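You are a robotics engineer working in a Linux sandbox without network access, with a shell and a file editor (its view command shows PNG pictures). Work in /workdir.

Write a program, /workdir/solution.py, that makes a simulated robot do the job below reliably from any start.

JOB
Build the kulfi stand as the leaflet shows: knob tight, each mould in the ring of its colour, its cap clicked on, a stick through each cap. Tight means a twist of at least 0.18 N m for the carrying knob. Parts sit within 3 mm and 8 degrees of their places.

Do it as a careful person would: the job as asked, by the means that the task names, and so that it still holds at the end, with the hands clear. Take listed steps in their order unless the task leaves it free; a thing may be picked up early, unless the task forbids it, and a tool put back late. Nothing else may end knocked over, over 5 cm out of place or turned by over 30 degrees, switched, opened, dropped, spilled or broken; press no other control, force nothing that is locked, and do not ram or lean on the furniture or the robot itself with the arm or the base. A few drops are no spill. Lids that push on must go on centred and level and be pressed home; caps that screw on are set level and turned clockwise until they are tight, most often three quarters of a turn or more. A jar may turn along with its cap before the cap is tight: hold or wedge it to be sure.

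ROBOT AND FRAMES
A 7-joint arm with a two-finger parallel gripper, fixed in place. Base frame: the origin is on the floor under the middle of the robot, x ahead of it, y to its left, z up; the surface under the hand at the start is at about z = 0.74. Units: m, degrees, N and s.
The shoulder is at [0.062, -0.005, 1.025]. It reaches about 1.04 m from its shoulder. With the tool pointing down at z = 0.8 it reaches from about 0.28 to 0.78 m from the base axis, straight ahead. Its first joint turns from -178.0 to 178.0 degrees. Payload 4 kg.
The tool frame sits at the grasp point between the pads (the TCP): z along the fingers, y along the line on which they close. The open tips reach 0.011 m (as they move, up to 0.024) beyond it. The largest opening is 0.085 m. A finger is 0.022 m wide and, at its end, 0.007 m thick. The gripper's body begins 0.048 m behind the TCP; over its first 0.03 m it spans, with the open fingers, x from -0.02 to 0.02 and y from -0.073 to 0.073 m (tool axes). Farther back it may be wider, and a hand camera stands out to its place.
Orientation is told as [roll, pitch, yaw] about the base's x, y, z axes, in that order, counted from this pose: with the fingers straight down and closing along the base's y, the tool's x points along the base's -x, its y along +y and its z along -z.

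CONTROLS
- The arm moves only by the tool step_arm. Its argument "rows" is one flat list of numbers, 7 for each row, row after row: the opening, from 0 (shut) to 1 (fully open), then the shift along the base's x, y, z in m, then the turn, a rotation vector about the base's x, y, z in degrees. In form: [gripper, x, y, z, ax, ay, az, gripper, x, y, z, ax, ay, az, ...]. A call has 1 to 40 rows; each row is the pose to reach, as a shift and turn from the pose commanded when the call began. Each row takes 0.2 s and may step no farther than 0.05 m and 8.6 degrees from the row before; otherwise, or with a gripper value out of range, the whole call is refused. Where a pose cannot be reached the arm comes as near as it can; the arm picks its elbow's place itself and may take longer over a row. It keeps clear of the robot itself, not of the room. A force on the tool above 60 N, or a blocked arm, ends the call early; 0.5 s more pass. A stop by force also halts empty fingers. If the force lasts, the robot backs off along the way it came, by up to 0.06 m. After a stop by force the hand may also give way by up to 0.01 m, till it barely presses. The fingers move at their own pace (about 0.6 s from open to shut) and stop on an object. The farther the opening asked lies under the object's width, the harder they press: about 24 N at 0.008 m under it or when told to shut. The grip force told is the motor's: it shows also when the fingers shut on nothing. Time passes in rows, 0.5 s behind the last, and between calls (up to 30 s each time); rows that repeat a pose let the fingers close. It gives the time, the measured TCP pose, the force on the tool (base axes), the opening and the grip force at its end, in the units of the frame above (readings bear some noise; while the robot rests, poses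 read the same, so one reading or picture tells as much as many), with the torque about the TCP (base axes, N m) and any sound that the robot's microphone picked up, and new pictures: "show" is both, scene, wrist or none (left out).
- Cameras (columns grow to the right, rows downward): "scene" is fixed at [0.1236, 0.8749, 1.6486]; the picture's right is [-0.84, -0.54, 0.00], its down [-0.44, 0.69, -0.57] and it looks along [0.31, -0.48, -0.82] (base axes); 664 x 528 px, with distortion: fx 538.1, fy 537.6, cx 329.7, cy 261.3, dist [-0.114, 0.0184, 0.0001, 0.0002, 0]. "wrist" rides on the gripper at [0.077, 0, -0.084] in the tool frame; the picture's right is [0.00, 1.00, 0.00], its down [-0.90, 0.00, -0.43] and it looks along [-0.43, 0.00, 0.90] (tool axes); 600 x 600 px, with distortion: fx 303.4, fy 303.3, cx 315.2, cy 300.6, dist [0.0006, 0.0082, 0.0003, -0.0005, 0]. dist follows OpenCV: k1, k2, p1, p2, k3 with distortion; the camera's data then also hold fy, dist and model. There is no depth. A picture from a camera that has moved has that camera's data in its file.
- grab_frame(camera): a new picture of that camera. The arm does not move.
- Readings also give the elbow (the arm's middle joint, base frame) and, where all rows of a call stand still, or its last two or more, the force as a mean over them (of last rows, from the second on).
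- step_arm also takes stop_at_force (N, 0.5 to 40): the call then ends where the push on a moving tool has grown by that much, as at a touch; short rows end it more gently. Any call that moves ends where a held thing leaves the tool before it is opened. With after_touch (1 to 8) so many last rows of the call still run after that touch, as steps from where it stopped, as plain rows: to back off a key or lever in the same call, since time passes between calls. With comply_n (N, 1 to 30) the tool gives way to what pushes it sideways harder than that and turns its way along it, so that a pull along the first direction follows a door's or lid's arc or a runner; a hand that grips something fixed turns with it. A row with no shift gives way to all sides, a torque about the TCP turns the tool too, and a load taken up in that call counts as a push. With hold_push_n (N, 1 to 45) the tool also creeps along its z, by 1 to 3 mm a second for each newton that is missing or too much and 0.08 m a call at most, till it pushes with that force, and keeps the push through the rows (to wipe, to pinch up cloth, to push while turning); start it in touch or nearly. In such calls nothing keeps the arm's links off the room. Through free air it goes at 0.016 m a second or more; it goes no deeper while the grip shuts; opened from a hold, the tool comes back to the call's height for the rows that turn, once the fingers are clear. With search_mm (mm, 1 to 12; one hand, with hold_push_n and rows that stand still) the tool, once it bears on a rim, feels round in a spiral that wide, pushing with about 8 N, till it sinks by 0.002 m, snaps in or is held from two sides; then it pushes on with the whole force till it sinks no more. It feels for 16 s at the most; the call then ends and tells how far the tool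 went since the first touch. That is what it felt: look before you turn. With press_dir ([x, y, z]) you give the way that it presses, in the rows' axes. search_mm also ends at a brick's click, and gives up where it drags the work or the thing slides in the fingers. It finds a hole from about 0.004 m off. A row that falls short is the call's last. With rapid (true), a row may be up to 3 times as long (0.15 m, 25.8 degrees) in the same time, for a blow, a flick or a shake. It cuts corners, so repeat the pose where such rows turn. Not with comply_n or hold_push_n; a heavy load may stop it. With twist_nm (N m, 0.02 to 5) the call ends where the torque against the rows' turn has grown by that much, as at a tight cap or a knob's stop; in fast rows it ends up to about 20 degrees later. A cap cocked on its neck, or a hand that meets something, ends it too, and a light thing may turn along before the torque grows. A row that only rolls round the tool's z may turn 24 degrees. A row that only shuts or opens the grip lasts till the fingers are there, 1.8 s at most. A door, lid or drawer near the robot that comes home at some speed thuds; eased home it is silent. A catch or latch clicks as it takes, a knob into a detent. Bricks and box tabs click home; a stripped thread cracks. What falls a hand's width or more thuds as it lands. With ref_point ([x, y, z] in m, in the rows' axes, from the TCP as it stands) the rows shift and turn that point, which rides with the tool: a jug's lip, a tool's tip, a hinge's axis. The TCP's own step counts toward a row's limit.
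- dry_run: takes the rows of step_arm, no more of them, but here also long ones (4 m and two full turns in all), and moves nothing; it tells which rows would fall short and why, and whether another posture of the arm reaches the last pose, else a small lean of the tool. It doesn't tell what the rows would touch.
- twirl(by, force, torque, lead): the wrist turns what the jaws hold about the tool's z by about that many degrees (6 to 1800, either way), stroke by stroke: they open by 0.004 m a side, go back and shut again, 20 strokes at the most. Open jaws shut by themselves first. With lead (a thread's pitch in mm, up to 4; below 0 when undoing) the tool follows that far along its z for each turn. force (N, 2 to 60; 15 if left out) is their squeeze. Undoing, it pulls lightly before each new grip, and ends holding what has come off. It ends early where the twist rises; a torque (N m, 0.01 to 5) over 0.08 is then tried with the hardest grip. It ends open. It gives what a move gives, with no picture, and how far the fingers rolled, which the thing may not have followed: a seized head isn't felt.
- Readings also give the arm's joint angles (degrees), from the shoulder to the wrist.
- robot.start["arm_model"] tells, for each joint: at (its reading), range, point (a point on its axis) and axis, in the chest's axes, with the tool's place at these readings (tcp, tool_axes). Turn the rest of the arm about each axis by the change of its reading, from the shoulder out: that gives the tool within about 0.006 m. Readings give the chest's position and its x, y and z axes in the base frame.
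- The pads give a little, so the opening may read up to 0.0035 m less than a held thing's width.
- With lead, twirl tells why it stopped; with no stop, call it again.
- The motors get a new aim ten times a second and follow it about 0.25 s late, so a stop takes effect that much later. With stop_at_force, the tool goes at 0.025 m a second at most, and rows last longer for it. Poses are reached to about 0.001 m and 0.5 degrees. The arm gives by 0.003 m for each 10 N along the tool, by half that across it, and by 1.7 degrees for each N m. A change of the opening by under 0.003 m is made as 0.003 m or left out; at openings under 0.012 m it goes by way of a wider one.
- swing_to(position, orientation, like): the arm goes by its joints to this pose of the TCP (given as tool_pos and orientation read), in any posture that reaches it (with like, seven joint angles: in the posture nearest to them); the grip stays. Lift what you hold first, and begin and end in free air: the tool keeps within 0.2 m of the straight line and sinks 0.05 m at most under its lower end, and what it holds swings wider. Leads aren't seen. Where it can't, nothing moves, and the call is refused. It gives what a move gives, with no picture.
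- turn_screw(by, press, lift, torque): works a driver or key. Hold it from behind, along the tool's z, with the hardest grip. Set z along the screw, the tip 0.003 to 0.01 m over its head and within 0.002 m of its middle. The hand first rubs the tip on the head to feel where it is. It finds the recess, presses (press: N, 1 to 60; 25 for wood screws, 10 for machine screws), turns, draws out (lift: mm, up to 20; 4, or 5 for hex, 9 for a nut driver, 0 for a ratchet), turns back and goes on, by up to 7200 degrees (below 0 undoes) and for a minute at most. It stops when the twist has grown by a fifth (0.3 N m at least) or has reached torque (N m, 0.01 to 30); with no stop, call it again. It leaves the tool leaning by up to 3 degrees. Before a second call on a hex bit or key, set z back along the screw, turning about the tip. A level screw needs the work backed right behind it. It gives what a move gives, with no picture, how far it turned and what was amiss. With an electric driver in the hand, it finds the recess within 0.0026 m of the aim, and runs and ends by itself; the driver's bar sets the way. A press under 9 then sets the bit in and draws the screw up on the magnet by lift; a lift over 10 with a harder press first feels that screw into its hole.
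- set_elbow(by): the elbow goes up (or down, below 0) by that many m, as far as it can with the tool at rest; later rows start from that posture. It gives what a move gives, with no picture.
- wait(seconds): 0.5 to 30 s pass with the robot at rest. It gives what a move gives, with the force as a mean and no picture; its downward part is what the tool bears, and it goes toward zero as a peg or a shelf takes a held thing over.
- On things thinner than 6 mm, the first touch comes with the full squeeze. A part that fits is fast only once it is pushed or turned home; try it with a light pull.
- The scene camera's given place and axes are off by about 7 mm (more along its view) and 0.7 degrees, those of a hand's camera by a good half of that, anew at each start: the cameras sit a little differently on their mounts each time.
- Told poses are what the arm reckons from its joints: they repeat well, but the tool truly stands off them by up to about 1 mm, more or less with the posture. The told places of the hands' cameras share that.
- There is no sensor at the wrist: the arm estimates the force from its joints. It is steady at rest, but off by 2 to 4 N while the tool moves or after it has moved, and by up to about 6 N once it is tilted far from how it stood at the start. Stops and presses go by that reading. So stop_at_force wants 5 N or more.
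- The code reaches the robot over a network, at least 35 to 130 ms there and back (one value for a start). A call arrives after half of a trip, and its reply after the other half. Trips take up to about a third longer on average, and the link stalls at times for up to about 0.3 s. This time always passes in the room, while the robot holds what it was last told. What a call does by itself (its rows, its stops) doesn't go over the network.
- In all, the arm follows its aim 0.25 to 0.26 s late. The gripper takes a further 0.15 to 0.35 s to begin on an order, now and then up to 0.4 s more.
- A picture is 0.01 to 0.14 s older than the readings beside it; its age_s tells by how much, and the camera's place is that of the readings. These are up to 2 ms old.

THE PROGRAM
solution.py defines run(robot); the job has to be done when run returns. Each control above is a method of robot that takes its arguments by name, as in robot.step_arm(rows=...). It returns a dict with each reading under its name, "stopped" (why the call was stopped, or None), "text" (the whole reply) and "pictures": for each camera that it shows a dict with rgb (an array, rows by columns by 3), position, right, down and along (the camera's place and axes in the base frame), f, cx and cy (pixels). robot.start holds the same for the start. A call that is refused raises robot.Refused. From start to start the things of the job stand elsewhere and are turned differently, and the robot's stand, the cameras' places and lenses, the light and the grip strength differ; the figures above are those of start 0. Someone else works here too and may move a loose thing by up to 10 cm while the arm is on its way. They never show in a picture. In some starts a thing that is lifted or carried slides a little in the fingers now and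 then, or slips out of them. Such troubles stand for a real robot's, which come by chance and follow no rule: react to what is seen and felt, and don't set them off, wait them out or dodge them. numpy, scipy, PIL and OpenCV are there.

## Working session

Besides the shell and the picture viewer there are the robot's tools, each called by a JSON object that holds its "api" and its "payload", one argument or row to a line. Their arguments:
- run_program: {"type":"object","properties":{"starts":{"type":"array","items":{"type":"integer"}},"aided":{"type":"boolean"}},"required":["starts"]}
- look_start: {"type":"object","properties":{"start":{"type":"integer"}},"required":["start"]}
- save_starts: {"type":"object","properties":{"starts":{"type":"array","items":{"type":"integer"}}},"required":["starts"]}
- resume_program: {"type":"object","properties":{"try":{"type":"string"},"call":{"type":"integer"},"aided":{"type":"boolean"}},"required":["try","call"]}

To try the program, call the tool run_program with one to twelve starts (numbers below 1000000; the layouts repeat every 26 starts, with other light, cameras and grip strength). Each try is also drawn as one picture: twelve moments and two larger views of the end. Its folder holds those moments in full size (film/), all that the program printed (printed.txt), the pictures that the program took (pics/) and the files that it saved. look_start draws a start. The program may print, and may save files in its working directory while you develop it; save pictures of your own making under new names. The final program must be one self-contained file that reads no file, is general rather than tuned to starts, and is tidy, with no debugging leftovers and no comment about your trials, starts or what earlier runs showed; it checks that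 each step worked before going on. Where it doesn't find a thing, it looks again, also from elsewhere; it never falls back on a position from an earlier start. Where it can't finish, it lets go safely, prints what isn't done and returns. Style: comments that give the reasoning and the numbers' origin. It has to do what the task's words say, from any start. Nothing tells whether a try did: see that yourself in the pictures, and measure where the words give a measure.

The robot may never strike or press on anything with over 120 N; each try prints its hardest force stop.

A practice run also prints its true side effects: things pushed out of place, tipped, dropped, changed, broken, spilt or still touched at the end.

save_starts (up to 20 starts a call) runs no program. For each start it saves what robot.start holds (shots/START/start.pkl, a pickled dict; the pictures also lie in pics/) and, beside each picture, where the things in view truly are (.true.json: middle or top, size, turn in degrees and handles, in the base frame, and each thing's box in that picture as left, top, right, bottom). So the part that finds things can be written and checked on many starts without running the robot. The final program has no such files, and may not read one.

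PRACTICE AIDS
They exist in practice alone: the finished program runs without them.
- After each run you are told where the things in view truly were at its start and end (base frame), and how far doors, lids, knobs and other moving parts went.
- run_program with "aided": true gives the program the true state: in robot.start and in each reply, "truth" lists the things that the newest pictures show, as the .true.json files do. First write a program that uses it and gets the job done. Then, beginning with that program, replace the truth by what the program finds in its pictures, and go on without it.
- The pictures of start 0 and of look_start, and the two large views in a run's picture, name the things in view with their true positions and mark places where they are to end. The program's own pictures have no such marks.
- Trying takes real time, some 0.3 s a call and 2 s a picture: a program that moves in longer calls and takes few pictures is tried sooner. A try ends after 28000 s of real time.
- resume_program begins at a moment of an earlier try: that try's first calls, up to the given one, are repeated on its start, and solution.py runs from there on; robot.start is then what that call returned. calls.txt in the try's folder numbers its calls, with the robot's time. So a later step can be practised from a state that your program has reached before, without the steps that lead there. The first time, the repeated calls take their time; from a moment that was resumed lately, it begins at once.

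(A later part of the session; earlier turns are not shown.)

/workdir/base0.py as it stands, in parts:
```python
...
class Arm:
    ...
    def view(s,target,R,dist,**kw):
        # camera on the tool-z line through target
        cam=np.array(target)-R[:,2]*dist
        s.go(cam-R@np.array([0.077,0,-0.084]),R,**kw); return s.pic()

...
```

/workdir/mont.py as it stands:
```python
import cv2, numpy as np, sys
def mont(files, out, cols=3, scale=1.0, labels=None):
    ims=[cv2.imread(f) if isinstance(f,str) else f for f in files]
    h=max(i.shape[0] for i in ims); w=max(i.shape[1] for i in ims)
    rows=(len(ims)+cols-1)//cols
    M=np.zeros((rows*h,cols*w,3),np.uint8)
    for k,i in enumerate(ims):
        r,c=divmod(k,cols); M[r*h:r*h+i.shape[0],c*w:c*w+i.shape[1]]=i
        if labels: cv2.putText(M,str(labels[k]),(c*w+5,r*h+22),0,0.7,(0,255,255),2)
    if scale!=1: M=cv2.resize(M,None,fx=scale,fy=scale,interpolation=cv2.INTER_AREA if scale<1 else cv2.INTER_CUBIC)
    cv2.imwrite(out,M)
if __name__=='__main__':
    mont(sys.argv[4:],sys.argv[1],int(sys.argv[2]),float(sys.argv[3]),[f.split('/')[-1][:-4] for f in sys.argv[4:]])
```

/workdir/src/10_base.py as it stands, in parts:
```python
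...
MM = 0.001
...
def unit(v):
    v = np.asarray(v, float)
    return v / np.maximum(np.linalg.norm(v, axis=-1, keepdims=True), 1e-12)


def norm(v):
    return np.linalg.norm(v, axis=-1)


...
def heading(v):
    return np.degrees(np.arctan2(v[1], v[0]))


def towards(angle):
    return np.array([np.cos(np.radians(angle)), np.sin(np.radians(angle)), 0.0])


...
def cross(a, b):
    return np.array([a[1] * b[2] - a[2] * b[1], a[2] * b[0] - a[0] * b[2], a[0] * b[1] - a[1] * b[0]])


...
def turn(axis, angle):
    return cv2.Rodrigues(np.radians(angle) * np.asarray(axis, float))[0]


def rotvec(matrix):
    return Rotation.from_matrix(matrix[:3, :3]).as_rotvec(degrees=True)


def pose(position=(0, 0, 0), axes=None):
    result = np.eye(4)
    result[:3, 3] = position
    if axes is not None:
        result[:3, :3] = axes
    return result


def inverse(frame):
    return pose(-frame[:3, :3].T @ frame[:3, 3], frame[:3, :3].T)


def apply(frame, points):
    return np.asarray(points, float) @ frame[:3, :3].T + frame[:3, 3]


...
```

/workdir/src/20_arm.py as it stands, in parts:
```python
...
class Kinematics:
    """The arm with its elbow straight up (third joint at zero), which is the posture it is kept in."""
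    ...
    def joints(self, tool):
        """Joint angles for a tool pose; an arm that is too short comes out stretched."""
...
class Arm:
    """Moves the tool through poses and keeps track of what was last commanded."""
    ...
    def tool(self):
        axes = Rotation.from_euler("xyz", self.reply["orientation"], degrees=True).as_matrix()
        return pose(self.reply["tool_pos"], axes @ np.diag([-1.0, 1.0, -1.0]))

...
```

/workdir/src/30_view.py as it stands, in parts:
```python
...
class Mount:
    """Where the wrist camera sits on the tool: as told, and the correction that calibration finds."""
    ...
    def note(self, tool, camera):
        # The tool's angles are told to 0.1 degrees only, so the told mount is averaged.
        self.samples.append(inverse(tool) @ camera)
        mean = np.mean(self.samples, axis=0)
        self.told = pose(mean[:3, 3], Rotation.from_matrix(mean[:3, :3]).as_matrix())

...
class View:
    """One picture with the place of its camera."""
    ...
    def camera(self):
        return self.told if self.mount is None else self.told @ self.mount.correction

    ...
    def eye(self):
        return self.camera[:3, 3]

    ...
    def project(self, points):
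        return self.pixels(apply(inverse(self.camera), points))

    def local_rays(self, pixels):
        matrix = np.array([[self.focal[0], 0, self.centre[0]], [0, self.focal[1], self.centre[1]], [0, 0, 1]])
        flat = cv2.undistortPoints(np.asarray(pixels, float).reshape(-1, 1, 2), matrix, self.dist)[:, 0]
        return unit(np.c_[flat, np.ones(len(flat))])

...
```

{"api": "run_program", "payload": {
  "starts": [19,18],
  "aided": true
}}

```text
start 19: the program ran to its end; ended at 260 s after 92 calls; force stops 0; side effects: none; picture: runs/007_start19/film.png
truly, at the start (base frame, m): kulfi stand middle [0.583, 0.304, 0.806], turned -96.0 degrees; drip dish middle [0.707, 0.515, 0.759], turned -91.0 degrees; holder plate middle [0.509, 0.614, 0.767], turned -24.0 degrees; spacer tube middle [0.498, 0.063, 0.771], turned 49.0 degrees; red mould middle [0.715, 0.017, 0.786], turned -90.0 degrees; bamboo stick middle [0.53, 0.157, 0.812], turned -90.0 degrees; yellow mould middle [0.715, 0.157, 0.786], turned -90.0 degrees; bamboo stick middle [0.53, 0.122, 0.812], turned -90.0 degrees; green mould middle [0.802, -0.022, 0.776], turned 112.0 degrees; bamboo stick middle [0.53, 0.087, 0.812], turned -90.0 degrees; blue mould middle [0.715, 0.087, 0.786], turned -90.0 degrees; bamboo stick middle [0.53, 0.052, 0.812], turned -90.0 degrees; carrying knob middle [0.548, -0.171, 0.756], turned 151.0 degrees; red mould cap middle [0.579, 0.161, 0.76], turned 42.0 degrees; yellow mould cap middle [0.671, -0.085, 0.76], turned -5.0 degrees; green mould cap middle [0.63, 0.087, 0.76], turned -90.0 degrees
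truly, at the end (base frame, m): kulfi stand middle [0.583, 0.304, 0.806], turned -96.0 degrees; drip dish middle [0.707, 0.515, 0.759], turned -91.0 degrees; spacer tube middle [0.471, 0.054, 0.771], turned 52.0 degrees; red mould middle [0.691, 0.021, 0.786], turned -86.0 degrees; bamboo stick middle [0.497, 0.15, 0.812], turned -87.0 degrees; yellow mould middle [0.683, 0.161, 0.786], turned -87.0 degrees; bamboo stick middle [0.499, 0.115, 0.812], turned -86.0 degrees; green mould middle [0.802, -0.022, 0.776], turned 112.0 degrees; bamboo stick middle [0.5, 0.079, 0.813], turned -91.0 degrees; blue mould middle [0.687, 0.091, 0.786], turned -87.0 degrees; bamboo stick middle [0.504, 0.045, 0.812], turned -86.0 degrees; carrying knob middle [0.548, -0.171, 0.756], turned 151.0 degrees; red mould cap middle [0.547, 0.157, 0.76], turned 46.0 degrees; yellow mould cap middle [0.653, -0.083, 0.76], turned -2.0 degrees; green mould cap middle [0.602, 0.086, 0.76], turned -87.0 degrees; blue mould cap middle [0.606, 0.016, 0.76], turned -86.0 degrees

start 18: the program ran to its end; ended at 233 s after 91 calls; force stops 0; side effects: none; picture: runs/007_start18/film.png
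truly, at the start (base frame, m): kulfi stand middle [0.565, 0.268, 0.806], turned 176.0 degrees; drip dish middle [0.705, 0.463, 0.759], turned -90.0 degrees; holder plate middle [0.501, 0.568, 0.767], turned -86.0 degrees; spacer tube middle [0.498, 0.084, 0.771], turned 150.0 degrees; red mould middle [0.715, -0.033, 0.786], turned -90.0 degrees; bamboo stick middle [0.53, 0.107, 0.812], turned -90.0 degrees; yellow mould middle [0.715, 0.107, 0.786], turned -90.0 degrees; bamboo stick middle [0.53, 0.072, 0.812], turned -90.0 degrees; green mould middle [0.807, -0.098, 0.758], turned 93.0 degrees; bamboo stick middle [0.53, 0.037, 0.812], turned -90.0 degrees; blue mould middle [0.715, 0.037, 0.786], turned -90.0 degrees; bamboo stick middle [0.53, 0.002, 0.812], turned -90.0 degrees; carrying knob middle [0.487, -0.021, 0.766], turned 20.0 degrees; red mould cap middle [0.63, 0.107, 0.76], turned -90.0 degrees; yellow mould cap middle [0.784, -0.017, 0.75], turned 95.0 degrees; green mould cap middle [0.593, -0.003, 0.76], turned 68.0 degrees
truly, at the end (base frame, m): kulfi stand middle [0.565, 0.268, 0.806], turned 176.0 degrees; drip dish middle [0.705, 0.463, 0.759], turned -90.0 degrees; holder plate middle [0.501, 0.568, 0.767], turned -86.0 degrees; spacer tube middle [0.498, 0.084, 0.771], turned 150.0 degrees; red mould middle [0.715, -0.033, 0.786], turned -90.0 degrees; bamboo stick middle [0.53, 0.107, 0.812], turned -90.0 degrees; yellow mould middle [0.715, 0.107, 0.786], turned -90.0 degrees; bamboo stick middle [0.53, 0.072, 0.812], turned -90.0 degrees; green mould middle [0.807, -0.098, 0.758], turned 93.0 degrees; bamboo stick middle [0.53, 0.037, 0.812], turned -90.0 degrees; blue mould middle [0.715, 0.037, 0.786], turned -90.0 degrees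; bamboo stick middle [0.53, 0.002, 0.812], turned -90.0 degrees; carrying knob middle [0.487, -0.021, 0.766], turned 20.0 degrees; red mould cap middle [0.63, 0.107, 0.76], turned -90.0 degrees; yellow mould cap middle [0.784, -0.017, 0.75], turned 95.0 degrees; green mould cap middle [0.593, -0.003, 0.76], turned 68.0 degrees
```

```bash
cd /workdir; cat > dev.py <<'E'
import glob,pickle,time,sys
for _f in sorted(glob.glob('/workdir/src/*.py')): exec(compile(open(_f).read(),_f,'exec'))
from mont import mont
np.set_printoptions(precision=3,suppress=True,linewidth=200)
def load(run):
    d=pickle.load(open(f'/workdir/runs/{run}/data.pkl','rb')); m=Mount(); V=[]
    for s in d['shots']:
        v=View(s,m,s['width']); m.note(s['tool'],v.told); v.tag=s['tag']; v.s=s; V.append(v)
    return d,m,V
E
cat > t1.py <<'E'
from dev import *
d,m,V=load('007_start19')
K=Kinematics(d['start'])
print(m.told.round(5)); S=np.array(m.samples); print(S[:,:3,3].std(0)*1e3, np.std([rotvec(inverse(m.told)@s) for s in S],0))
for v in V[:14]: print(v.tag[:6],(v.s['tool']-v.s['aim'])[:3,3]*1e3,rotvec(v.tool@inverse(v.s['aim'])).round(2),np.round(v.s['q']),K.joints(v.tool).round()[3:],v.s['F'])
mont([v.rgb[:400,:,::-1] for v in V[6:14]+V[22:38]],'v/a.png',6,0.5,list(range(6,14))+list(range(22,38)))
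E
python3 t1.py; ls -la --time-style=full-iso runs/007*/data.pkl
```

```text
[[-0.    -0.902 -0.432  0.078]
 [ 1.    -0.    -0.001  0.001]
 [ 0.    -0.432  0.902 -0.085]
 [ 0.     0.     0.     1.   ]]
[0.249 0.218 0.265] [0.098 0.121 0.06 ]
survey [-0.314  0.359 -0.172] [-0.14  0.28 -0.15] [-11.  19.   0. 106. -14.  31. -89.] [105. -13.  31. -90.] [-0.4, 0.0, 0.6]
survey [-0.255  0.41   0.412] [-0.1   0.07 -0.03] [-47.  40. -63. 102.  36.  36.  76.] [103. -32.  35. 135.] [0.3, 0.8, 0.6]
survey [ 0.044 -0.042 -0.31 ] [ 0.15  0.17 -0.15] [  66.   32.   20.  102.   42.   34. -127.] [ 102.   55.   41. -137.] [-0.7, 1.2, 0.4]
survey [-0.427 -0.21   0.375] [0.1  0.13 0.26] [ 37.  55. -35.  41.  48.  81. 107.] [ 42.  17.  75. 118.] [0.3, 0.2, -0.1]
survey [-0.135 -0.473  0.418] [-0.08 -0.01  0.06] [ 51.  61. -28.  30.  48.  78.  54.] [31. 22. 74. 60.] [-0.6, -0.7, 0.8]
survey [-0.258 -0.073 -0.699] [-0.37  0.14 -0.  ] [ 38.  67. -32.  20.  26.  78.  -5.] [21. -5. 77.  1.] [-0.1, 1.4, 0.4]
survey [-0.417  0.161  0.495] [0.08 0.09 0.35] [ 35.  62. -21.  25.  24.  90. -82.] [ 25.   5.  89. -78.] [0.2, 1.0, -1.2]
survey [-0.243 -0.04   0.051] [0.08 0.09 0.21] [ -1.  66. -43.  23.  26. 101.  68.] [ 24. -12. 100.  77.] [-0.3, 0.4, 0.4]
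survey [-0.208  0.192  0.28 ] [-0.04 -0.04  0.1 ] [-10.  50. -28.  51.  19.  85. -10.] [51. -2. 83.  1.] [-1.0, 1.3, -0.5]
survey [-0.24   0.153  0.017] [0.28 0.2  0.27] [ -6.  58.  -9.  30.  13.  96. -68.] [ 30.   6.  96. -66.] [0.0, 1.3, 0.0]
kulfi  [-0.016  0.79   1.008] [-0.22  0.25  0.21] [  8.  38. -37.  89.  30.  53. -23.] [90.  0. 49. -0.] [0.2, -0.4, -0.1]
kulfi  [-0.216  0.295  0.622] [0.16 0.38 0.28] [ 40.  39. -47. 117.  90.  80. 134.] [118.  79.  54. 137.] [-0.3, 0.5, -0.2]
kulfi  [-0.16  -0.237  0.531] [ 0.01 -0.15 -0.15] [ -50.   43.  -54.  117.  -51.   24. -157.] [ 118.  -79.   54. -136.] [0.0, 2.0, 0.1]
kulfi  [-0.074  0.736 -0.217] [-0.1   0.24 -0.01] [ -2.  31. -45. 112.  56.  28. -50.] [113.   0.  18.  -0.] [0.1, 0.0, 0.8]
-rw-r--r-- 1 agent agent 46454359 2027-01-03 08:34:08.661609294 +0000 runs/007_start18/data.pkl
-rw-r--r-- 1 agent agent 46454368 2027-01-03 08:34:27.669610096 +0000 runs/007_start19/data.pkl
```

View /workdir/v/a.png

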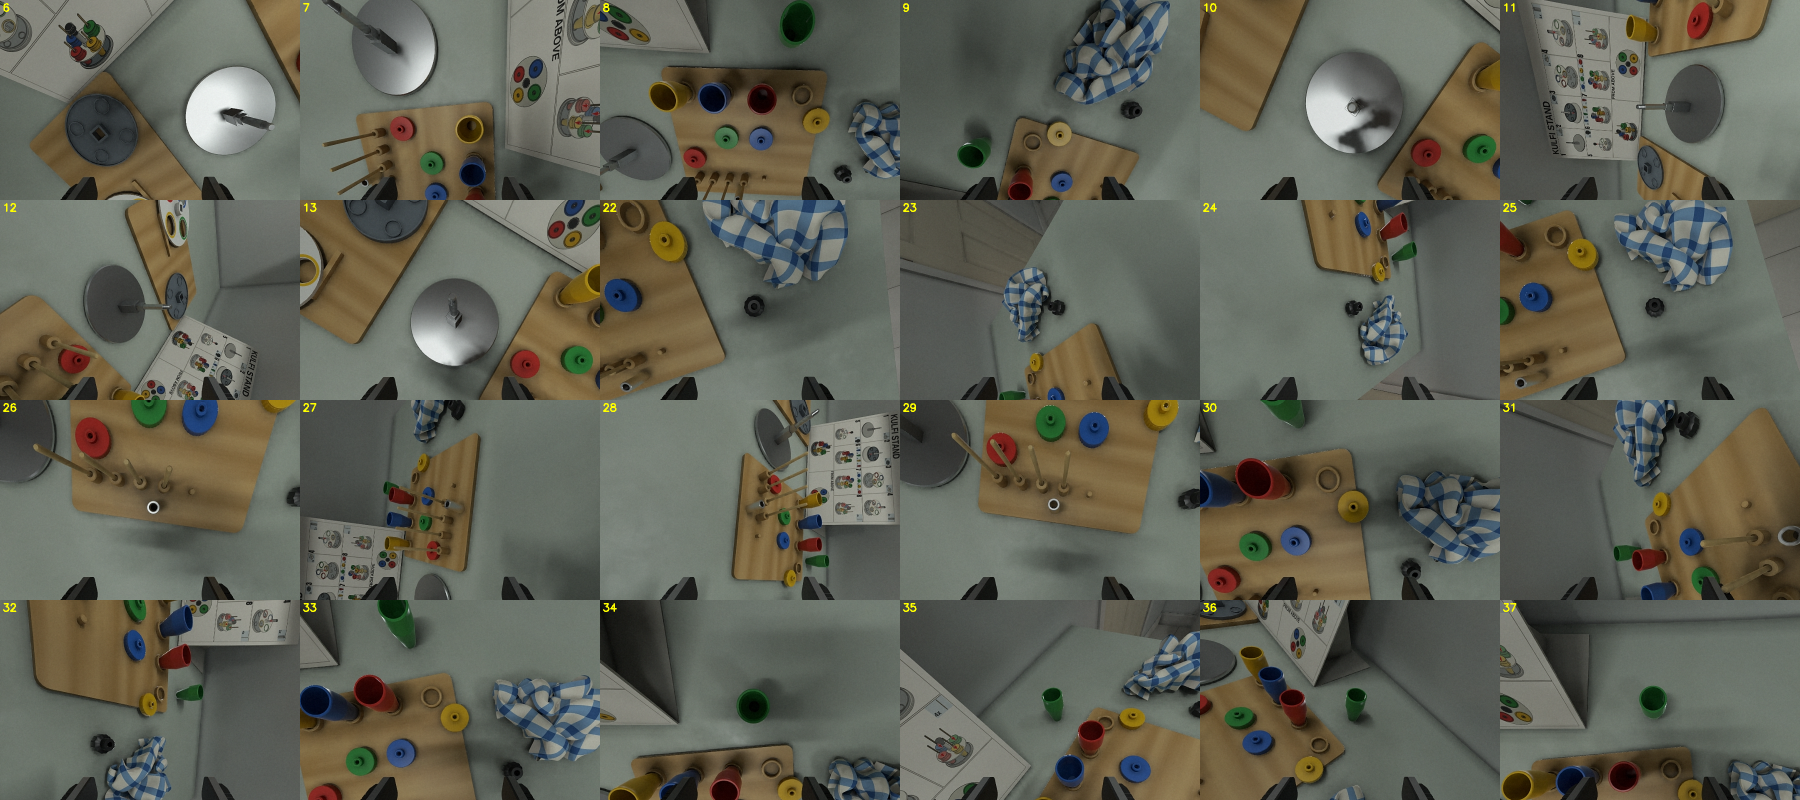

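```bash
cd /workdir; cat > src/35_calib.py <<'E'
# ---------------------------------------------------------------- calibration by feature points

def nearest_to_rays(eyes, rays):
    """The point closest to a bundle of rays."""
    across = np.eye(3) - rays[:, :, None] * rays[:, None, :]
    return np.linalg.solve(across.sum(0) + 1e-9 * np.eye(3), np.einsum("nij,nj->i", across, eyes))


def feature_points(view):
    grey = cv2.cvtColor(view.rgb, cv2.COLOR_RGB2GRAY)
    grey = cv2.convertScaleAbs(grey, alpha=120 / max(np.median(grey[:330]), 20))
    usable = np.zeros_like(grey)
    usable[:330] = usable[:500, 235:400] = 255
    sift = cv2.SIFT_create(nfeatures=1500, contrastThreshold=0.02, enable_precise_upscale=True)
    keys, descriptors = sift.detectAndCompute(grey, usable)
    if len(keys) < 3:
        return np.zeros((0, 3)), None
    return view.local_rays([key.pt for key in keys]), descriptors


def feature_tracks(views):
    """Lists of (view's index, ray in the camera's frame), one list for each point seen three times or more."""
    found = [feature_points(view) for view in views]
    groups = {}
    for i, j in itertools.combinations(range(len(views)), 2):
        if found[i][1] is None or found[j][1] is None:
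            continue
        rays_i, rays_j = (found[k][0] @ views[k].camera[:3, :3].T for k in (i, j))
        normals = unit(np.cross(views[j].eye - views[i].eye, rays_i))
        # Only rays that nearly meet may match; the mount's error allows for 3 degrees.
        allowed = (np.abs(normals @ rays_j.T) < 0.05).astype(np.uint8)
        for pair in cv2.BFMatcher().knnMatch(found[i][1], found[j][1], 2, mask=allowed):
            if len(pair) == 2 and pair[0].distance < min(0.7 * pair[1].distance, 250):
                a, b = (i, pair[0].queryIdx), (j, pair[0].trainIdx)
                group = groups.get(a, frozenset([a])) | groups.get(b, frozenset([b]))
                if len({index for index, _ in group}) == len(group):
                    groups.update(dict.fromkeys(group, group))
    return [[(i, found[i][0][k]) for i, k in sorted(group)] for group in sorted(set(groups.values()), key=sorted)
            if len(group) >= 3]


class Bundle:
    """Feature tracks as arrays, triangulated anew for each trial correction of the mount."""

    def __init__(self, views):
        tracks = feature_tracks(views)
        self.track = np.array([n for n, track in enumerate(tracks) for _ in track])
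        self.view = np.array([i for track in tracks for i, _ in track])
        self.local = np.array([ray for track in tracks for _, ray in track])
        self.told = np.array([view.told for view in views])

    def solve(self, correction):
        """The points, and for each sighting its miss in radians."""
        cameras = (self.told @ correction)[self.view]
        eyes, rays = cameras[:, :3, 3], np.einsum("nij,nj->ni", cameras[:, :3, :3], self.local)
        across = np.eye(3) - rays[:, :, None] * rays[:, None, :]
        first = np.flatnonzero(np.diff(self.track, prepend=-1))
        points = np.linalg.solve(np.add.reduceat(across, first) + 1e-9 * np.eye(3),
                                 np.add.reduceat(across @ eyes[:, :, None], first))[..., 0]
        return points, np.cross(rays, unit(points[self.track] - eyes))


def small_pose(values):
    """A pose from a shift in mm and a rotation vector in degrees."""
    return pose(np.asarray(values[:3]) * MM, turn(values[3:], 1))
E
cat > t1.py <<'E'
from dev import *
def ba(V):
    t=time.time(); B=Bundle(V); x=np.zeros(6); keep=np.ones(len(B.track),bool)
    for lim in (20,4,1.5,1.0):
        P,r=B.solve(small_pose(x)); e=norm(r)*303
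        worst=np.zeros(len(P)); np.maximum.at(worst,B.track,e); keep=(worst<lim)[B.track]
        R=least_squares(lambda x:(B.solve(small_pose(x))[1][keep]*303).ravel(),x,loss='soft_l1',f_scale=lim/5); x=R.x
    P,r=B.solve(small_pose(x)); e=norm(r)*303
    print(len(P),(worst<1).sum(),x,'sd',np.sqrt(np.diag(np.linalg.inv(R.jac.T@R.jac)))*0.3,'med',np.median(e).round(2),round(time.time()-t,1))
    return x
if __name__=='__main__':
  for r in ('007_start18','007_start19'):
    d,m,V=load(r)
    ba(V[:10]); ba(V[10:22]); ba(V[22:31]); ba(V[:31])
E
python3 t1.py
```

```text
171 43 [-2.418  5.352  2.064  0.014  0.503  0.283] sd [0.51  0.327 0.528 0.04  0.067 0.042] med 20.94 0.8
264 38 [-2.516  4.658  2.304 -0.106  0.589  0.112] sd [0.227 0.248 0.285 0.042 0.029 0.118] med 20.72 0.8
192 101 [-1.305  2.138 -4.655 -0.012  0.47   0.162] sd [0.289 1.435 2.88  0.052 0.023 0.053] med 1.02 0.6
1144 301 [-2.52   4.946  2.435 -0.032  0.545  0.385] sd [0.076 0.075 0.119 0.009 0.008 0.009] med 36.66 2.8
144 35 [ 5.83   0.878 -1.643  0.069  0.046  0.082] sd [0.338 0.302 0.285 0.038 0.051 0.036] med 22.74 0.7
151 29 [ 5.714  0.527 -0.39   0.076  0.056  0.154] sd [0.226 0.221 0.263 0.037 0.034 0.07 ] med 32.1 0.8
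64 14 [ 4.991  2.01  -1.03   0.232  0.144  0.068] sd [0.594 0.713 0.322 0.101 0.093 0.056] med 10.01 0.6
691 200 [ 5.507  0.617 -1.237  0.062  0.072  0.156] sd [0.084 0.066 0.092 0.009 0.011 0.011] med 51.34 2.3
```

```bash
cd /workdir; cat > src/40_shape.py <<'E'
# ---------------------------------------------------------------- shapes

def loop(size, height, square, at=(0, 0)):
    """Points round a circle or a square, with the outward direction at each."""
    if square:
        out = np.repeat([X, Y, -X, -Y], 7, axis=0)
        points = size * (out + np.cross(Z, out) * np.tile(np.linspace(-0.75, 0.75, 7), 4)[:, None])
    else:
        count = int(np.clip(size / (0.5 * MM), 20, 100))
        out = np.array([towards(angle) for angle in np.linspace(0, 360, count, endpoint=False)])
        points = size * out
    return points + [*at, height], out


class Solid:
    """A convex piece round the z axis, round or square. Its profile is (half width, height) in mm, upwards."""

    def __init__(self, *profile, square=False):
        self.profile = np.array(profile) * MM
        self.square = square
        steps = unit(np.diff(self.profile, axis=0))
        self.slopes = np.vstack([[0, -1], np.c_[steps[:, 1], -steps[:, 0]], [0, 1]])  # the faces' normals
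        sides = [towards(angle) for angle in np.arange(0, 360, 90 if square else 15)]
        planes = [[*(slope[0] * side + slope[1] * Z), slope @ corner]
                  for slope, corner in zip(self.slopes[1:-1], self.profile) for side in sides]
        self.planes = np.array(planes + [[0, 0, -1, -self.profile[0, 1]], [0, 0, 1, self.profile[-1, 1]]])

    def creases(self):
        """Rows of point, tangent and the normals of the two faces that meet there."""
        rows = []
        for (size, height), below, above in zip(self.profile, self.slopes, self.slopes[1:]):
            points, out = loop(size, height, self.square)
            rows += zip(points, np.cross(Z, out), below[0] * out + below[1] * Z, above[0] * out + above[1] * Z)
        if self.square:
            size, (low, high) = self.profile[:, 0].max(), self.profile[[0, -1], 1]
            for a, b in ((X, Y), (Y, -X), (-X, -Y), (-Y, X)):
                rows += [(size * (a + b) + z * Z, Z, a, b) for z in np.arange(low + 2 * MM, high - MM, 2 * MM)]
        return rows

    def flanks(self, eye):
        """Where the sight from eye grazes the round sides: arrays of point, tangent and normal."""
        found = []
        for low, high, slope in zip(self.profile, self.profile[1:], self.slopes[1:]):
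            count = min(int(norm(high - low) / (2 * MM)), 25)
            cosine = (slope @ low - slope[1] * eye[2]) / (slope[0] * np.hypot(eye[0], eye[1]) + 1e-12)
            if self.square or count == 0 or abs(cosine) >= 1:
                continue
            line = low + (high - low) * (np.arange(count)[:, None] + 0.5) / count
            for side in (-1, 1):
                plane = np.array([towards(heading(eye) + side * np.degrees(np.arccos(cosine))), Z])
                rows = np.empty((count, 3, 3))
                rows[:, 0], rows[:, 1], rows[:, 2] = line @ plane, unit(high - low) @ plane, slope @ plane
                found.append(rows)
        return found

    def crossing(self, eye, points, grow=0.0):
        """Where each ray from eye (0) through a point (1) enters the piece; infinity where it misses."""
        speed = (points - eye) @ self.planes[:, :3].T
        times = (self.planes[:, 3] + grow - self.planes[:, :3] @ eye) / np.where(speed == 0, 1e-12, speed)
        enter = np.where(speed < 0, times, 0).max(1)
        return np.where(enter < np.where(speed >= 0, times, np.inf).min(1), enter, np.inf)

    def distance(self, points):
        """From the surface, below zero inside. Off a corner it is too small, which is the safe side."""
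        wide = np.abs(points[..., :2]).max(-1) if self.square else np.hypot(points[..., 0], points[..., 1])
        corners = np.vstack([self.profile[:1], self.profile])
        return (np.stack([wide, points[..., 2]], -1) @ self.slopes.T - (self.slopes * corners).sum(1)).max(-1)

    def surface(self, spacing=4 * MM):
        outline = np.vstack([[0, self.profile[0, 1]], self.profile, [0, self.profile[-1, 1]]])
        points = []
        for a, b in zip(outline, outline[1:]):
            for size, height in np.linspace(a, b, int(norm(b - a) / spacing) + 1, endpoint=False):
                angles = np.linspace(0, 2 * np.pi, 8 * int(0.8 * size / spacing + 1), endpoint=False)
                out = np.c_[np.cos(angles), np.sin(angles)]
                if self.square:
                    out /= np.abs(out).max(1, keepdims=True)
                points.append(np.c_[size * out, np.full(len(out), height)])
        return np.vstack(points)


def mark(size, height, facing=1, square=False, at=(0, 0)):
    """A hole's lip or a printed line on a face that looks up (1) or down (-1), in mm, as rows like creases."""
    points, out = loop(size * MM, height * MM, square, np.array(at) * MM)
    return [(point, cross(Z, way), facing * Z, facing * Z) for point, way in zip(points, out)]


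class Shape:
    """A part's form. Its origin is the middle of its underside, and z is up in the finished stand."""

    def __init__(self, solids, marks=()):
        self.solids = solids
        self.creases = np.array([row for solid in solids for row in solid.creases()] + sum(marks, []))
        bend = (self.creases[:, 2] * self.creases[:, 3]).sum(1)
        self.plain = (bend < 0.5) | (bend > 1 - 1e-9)  # sharp corners and marks show without being outline
        self.height = max(solid.profile[-1, 1] for solid in solids)
        self.radius = max(solid.profile[:, 0].max() for solid in solids)
        self.middle = self.height / 2 * Z
        self.bound = np.hypot(self.radius, self.height / 2)
        self.surface = np.vstack([solid.surface() for solid in solids])

    def distance(self, points):
        return np.min([solid.distance(points) for solid in self.solids], axis=0)

    def crossing(self, eye, points, grow=0.0):
        return np.min([solid.crossing(eye, points, grow) for solid in self.solids], axis=0)

    def edges(self, eye):
        """The edges seen from eye: points, directions across them (outwards at an outline), and which are outline."""
        point, tangent, first, second = self.creases.transpose(1, 0, 2)
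        front = ((eye - point) * first).sum(1) > 0, ((eye - point) * second).sum(1) > 0
        shown = (front[0] != front[1]) | (front[0] & self.plain)
        rows = np.concatenate([np.stack([point, tangent, first + second], 1)[shown]]
                              + [flank for solid in self.solids for flank in solid.flanks(eye)])
        rows = rows[self.crossing(eye, rows[:, 0], -0.4 * MM) > 1]
        points = rows[:, 0]
        across = unit(np.cross(rows[:, 1], points - eye))
        across *= np.where((across * rows[:, 2]).sum(1) < 0, -1, 1)[:, None]
        return points, across, np.isinf(self.crossing(eye, points + 1.0 * MM * across))
E
cat > src/42_parts.py <<'E'
# The parts' sizes in mm were measured by fitting these models to close pictures from several sides.
RING_OFFSET = 36.0  # the rings' middles lie this far along both sides of the square post
RING_PLACES = [(RING_OFFSET * x, RING_OFFSET * y) for x, y in ((1, 1), (1, -1), (-1, -1), (-1, 1))]
STAND = Shape([Solid((80, 0), (80, 8)), Solid((9, 8), (9, 58), square=True), Solid((6, 58), (6, 76), square=True),
               Solid((5, 76), (5, 119)), Solid((4, 119), (4, 133))])
DISH = Shape([Solid((73, 0), (73, 3)), Solid((13, 3), (13, 18), square=True)],
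             [mark(9.5, 18, square=True)] + [mark(14, 4, at=at) for at in RING_PLACES])
PLATE = Shape([Solid((80, 0), (80, 4)), Solid((12, 4), (12, 19))],
              [mark(6.5, 19, square=True)] + [mark(size, 4, at=at) for at in RING_PLACES for size in (22, 26)])
SPACER = Shape([Solid((9, 0), (9, 43))], [mark(5.5, 43), mark(5.5, 0, -1)])
KNOB = Shape([Solid((10, 0), (10, 14)), Solid((16.5, 14), (16.5, 32))], [mark(4.3, 0, -1)])
MOULD = Shape([Solid((11, 0), (20.5, 44), (20.5, 72))], [mark(18, 72)])
CAP = Shape([Solid((24, 0), (24, 12)), Solid((7, 12), (7, 20))], [mark(3.5, 19.7)])
STICK = Shape([Solid((3, 0), (3, 125))])
E
cat > t2.py <<'E'
from dev import *
CAL={'007_start18':[-2.52,4.946,2.435,-0.032,0.545,0.385],'007_start19':[5.507,0.617,-1.237,0.062,0.072,0.156]}
SH={'kulfi stand':STAND,'drip dish':DISH,'holder plate':PLATE,'spacer tube':SPACER,'carrying knob':KNOB,'bamboo stick':STICK}
def shape_of(n): return SH.get(n) or (CAP if 'cap' in n else MOULD)
def tpose(t):
    R=turn(Z,t['yaw'])@turn(X,t['tilt']); return pose(t['centre']-R@shape_of(t['name']).middle,R)
def overlay(v,shape,T,size=480,half=None,centre=None,gain=None,dots=True):
    c3=apply(T,shape.middle if centre is None else centre); c=v.project(c3)
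    if not np.isfinite(c).all(): return np.zeros((size,size,3),np.uint8)
    h=(half or shape.bound*1.1)*v.focal[0]/norm(c3-v.eye); s=size/2/h
    M=np.array([[s,0,size/2-s*c[0]],[0,s,size/2-s*c[1]]])
    im=cv2.warpAffine(v.rgb[...,::-1],M,(size,size),flags=cv2.INTER_CUBIC)
    im=cv2.convertScaleAbs(im,alpha=gain or 230/max(np.percentile(im,95),30))
    p,a,o=shape.edges(apply(inverse(T),v.eye))
    if dots:
      for q,oo in zip(v.project(apply(T,p))*s+M[:,2],o):
        if np.isfinite(q).all(): cv2.circle(im,(int(q[0]*16),int(q[1]*16)),18,(255,0,255) if oo else (255,255,0),-1,cv2.LINE_AA,4)
    return im
if __name__=='__main__':
    r='007_start18'; d,m,V=load(r); m.correction=small_pose(CAL[r]); ims=[]
    for n,h,c in (('kulfi stand',0.075,[0,0,.07]),('drip dish',None,None),('holder plate',None,None)):
        t=[t for t in d['truth'] if t['name']==n][0]
        ims+=[overlay(v,shape_of(n),tpose(t),half=h,centre=c) for v in V if v.tag==n]
    mont(ims,'v/a.png',4)
E
python3 t2.py
```

```text
(no output)
```

View /workdir/v/a.png

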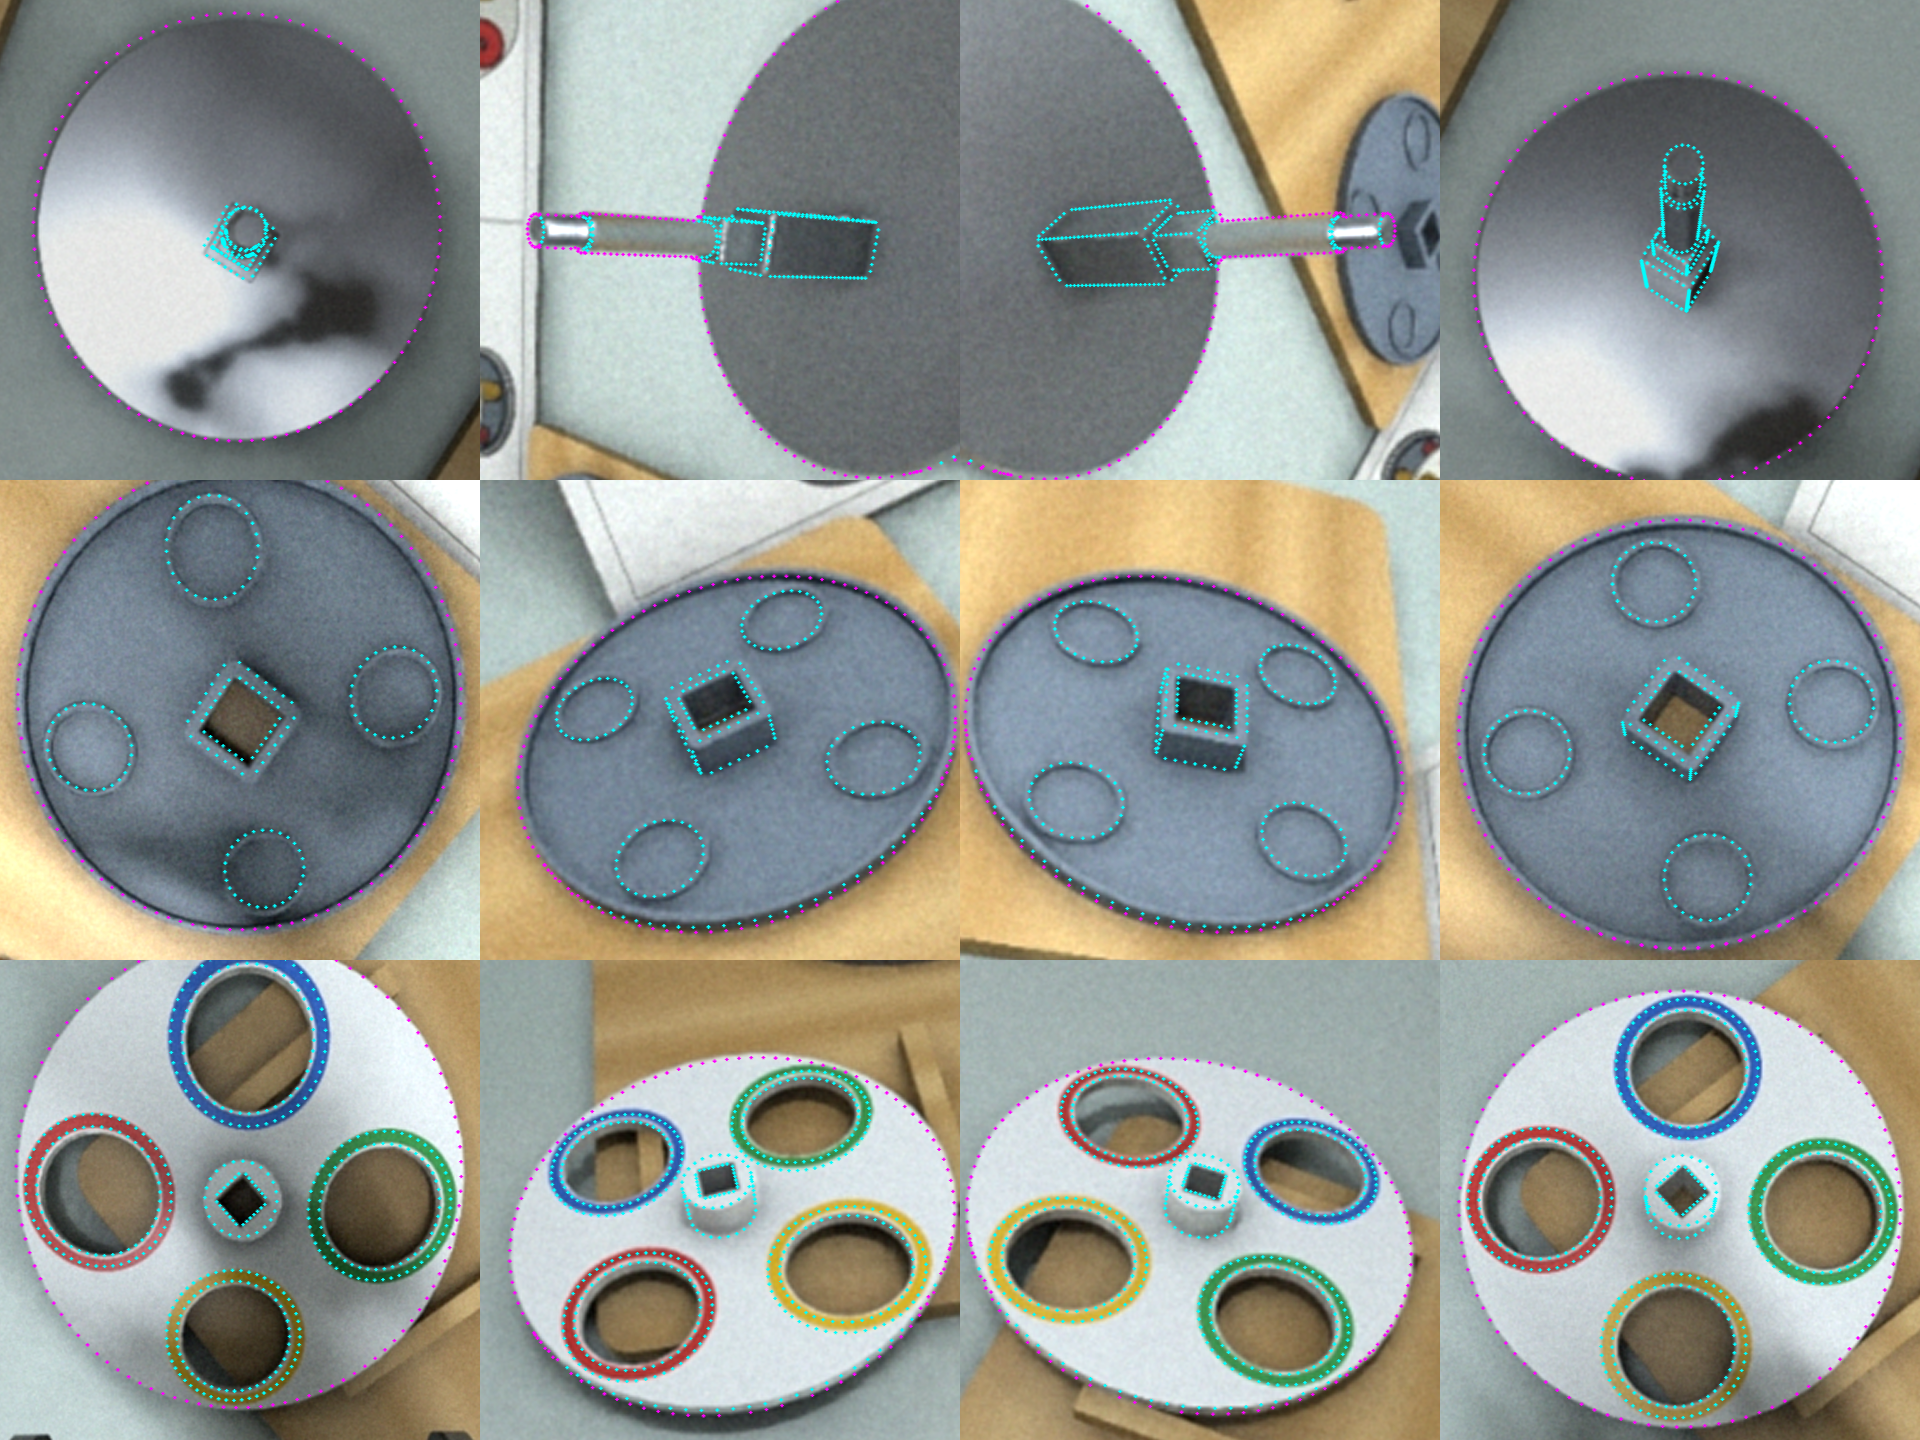

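```bash
cd /workdir; cat > src/44_hand.py <<'E'
# ---------------------------------------------------------------- the hand

def link_end(width):
    """A finger swings on a 57.5 mm link; this is the link's run along the tool's y and z."""
    out = width / 2 - 5.65 * MM
    return np.array([out, np.sqrt((57.5 * MM) ** 2 - out ** 2)])


def fingertip(width):
    """How far the tips reach beyond the TCP: 11 mm when open, 24 mm when nearly shut."""
    return link_end(width)[1] - 33 * MM


class Hand:
    """The gripper at one opening, with camera and wrist, as boxes with rounded edges in the tool's frame."""

    def __init__(self, width):
        self.boxes = []
        half, tip = width / 2 / MM, fingertip(width) / MM
        pivot = np.array([13.2, -77.5])
        knuckle = pivot + link_end(width) / MM
        swing = heading(link_end(width)) - heading(link_end(0.0853))
        crank = [30.6, -83.5] + 31.7 * towards(swing - 6.8)[:2]
        for a, b, half_x, half_y in (((half + 3.6, tip - 37.5), (half + 3.6, tip), 11, 3.6),  # pad
                                     ((half + 9, tip - 38), (half + 5.5, tip - 5), 8, 4.5),  # its back
                                     ((half + 9, tip - 36), (half + 30, tip - 52), 13.5, 8),  # finger joint
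                                     (pivot, knuckle + 6 * unit(knuckle - pivot), 19.5, 6.5),  # inner link
                                     (crank + [0, -6], (half + 25.5, tip - 51), 13.5, 7)):  # outer link
            for side in (1, -1):
                self.add_bar([0, side * a[0], a[1]], [0, side * b[0], b[1]], half_x, half_y)
        self.add_bar([0, 0, -64], [0, 0, -90], 31, 40, rounding=5)  # palm
        self.add_bar([0, 0, -66], [0, 0, -180], 38, 43, rounding=25)  # gripper's body
        self.in_sight = len(self.boxes)
        self.add_bar([0, 0, -120], [0, 0, -360], 47, 47, rounding=45)  # wrist
        self.add_bar([77, 0, -84], [91, 0, -113], 26, 26, rounding=3)  # camera, with room for its mount's error
        self.add_bar([30, 0, -135], [85, 0, -115], 12, 20)  # its bracket
        self.add_bar([30, 0, -170], [82, 0, -170], 25, 50, rounding=10)  # the housing on the wrist

    def add_bar(self, a, b, half_x, half_y, rounding=0):
        a, b = np.array(a) * MM, np.array(b) * MM
        along = unit(b - a)
        x = X if a[0] == b[0] else cross(Y, along)
        frame = pose((a + b) / 2, np.array([x, cross(along, x), along]).T)
        self.boxes.append((frame, np.array([half_x * MM, half_y * MM, norm(b - a) / 2]), rounding * MM))

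    def corners(self):
        signs = np.array(list(itertools.product((-1, 1), repeat=3)))
        return np.array([apply(frame, signs * (half - 0.3 * rounding)) for frame, half, rounding in self.boxes])
E
cat > t3.py <<'E'
from t2 import *
def boxes(v,T,w,im,s,off,n=None):
    for c in Hand(w).corners()[:n]:
        q=(v.project(apply(T,c))-off+.5)*s-.5
        for i in range(8):
            for b in (1,2,4):
                if not i&b and np.isfinite(q[[i,i+b]]).all(): cv2.line(im,tuple((q[i]*16).astype(int)),tuple((q[i+b]*16).astype(int)),(0,255,255),1,cv2.LINE_AA,4)
ims=[]
r='007_start18'; d,m,V=load(r); m.correction=small_pose(CAL[r])
for v in V[-3:]:
    im=cv2.convertScaleAbs(cv2.resize(v.rgb[290:600,20:330,::-1],None,fx=2,fy=2,interpolation=cv2.INTER_CUBIC),alpha=2); boxes(v,v.tool,v.width,im,2,(20,290),12); ims.append(im)
for i in (13,23,19,4,7,21):
    d=pickle.load(open(f'shots/{i}/start.pkl','rb')); v=View(d['pictures']['scene'])
    class Rb: start=d
    T=Arm(Rb).tool; c=v.project(apply(T,[0.02,0,-0.1])); h=int(0.14*538/norm(T[:3,3]+.1*Z-v.eye)); o=(c-h).astype(int)
    im=cv2.resize(cv2.copyMakeBorder(v.rgb,200,200,200,200,0)[o[1]+200:o[1]+200+2*h,o[0]+200:o[0]+200+2*h,::-1],(620,620),interpolation=cv2.INTER_CUBIC); im=cv2.convertScaleAbs(im,alpha=1.6)
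    boxes(v,T,0.085,im,310/h,o); ims.append(im)
mont(ims[:6]+ims[6:9],'v/a.png',3,0.85)
E
python3 t3.py
```

```text
(no output)
```

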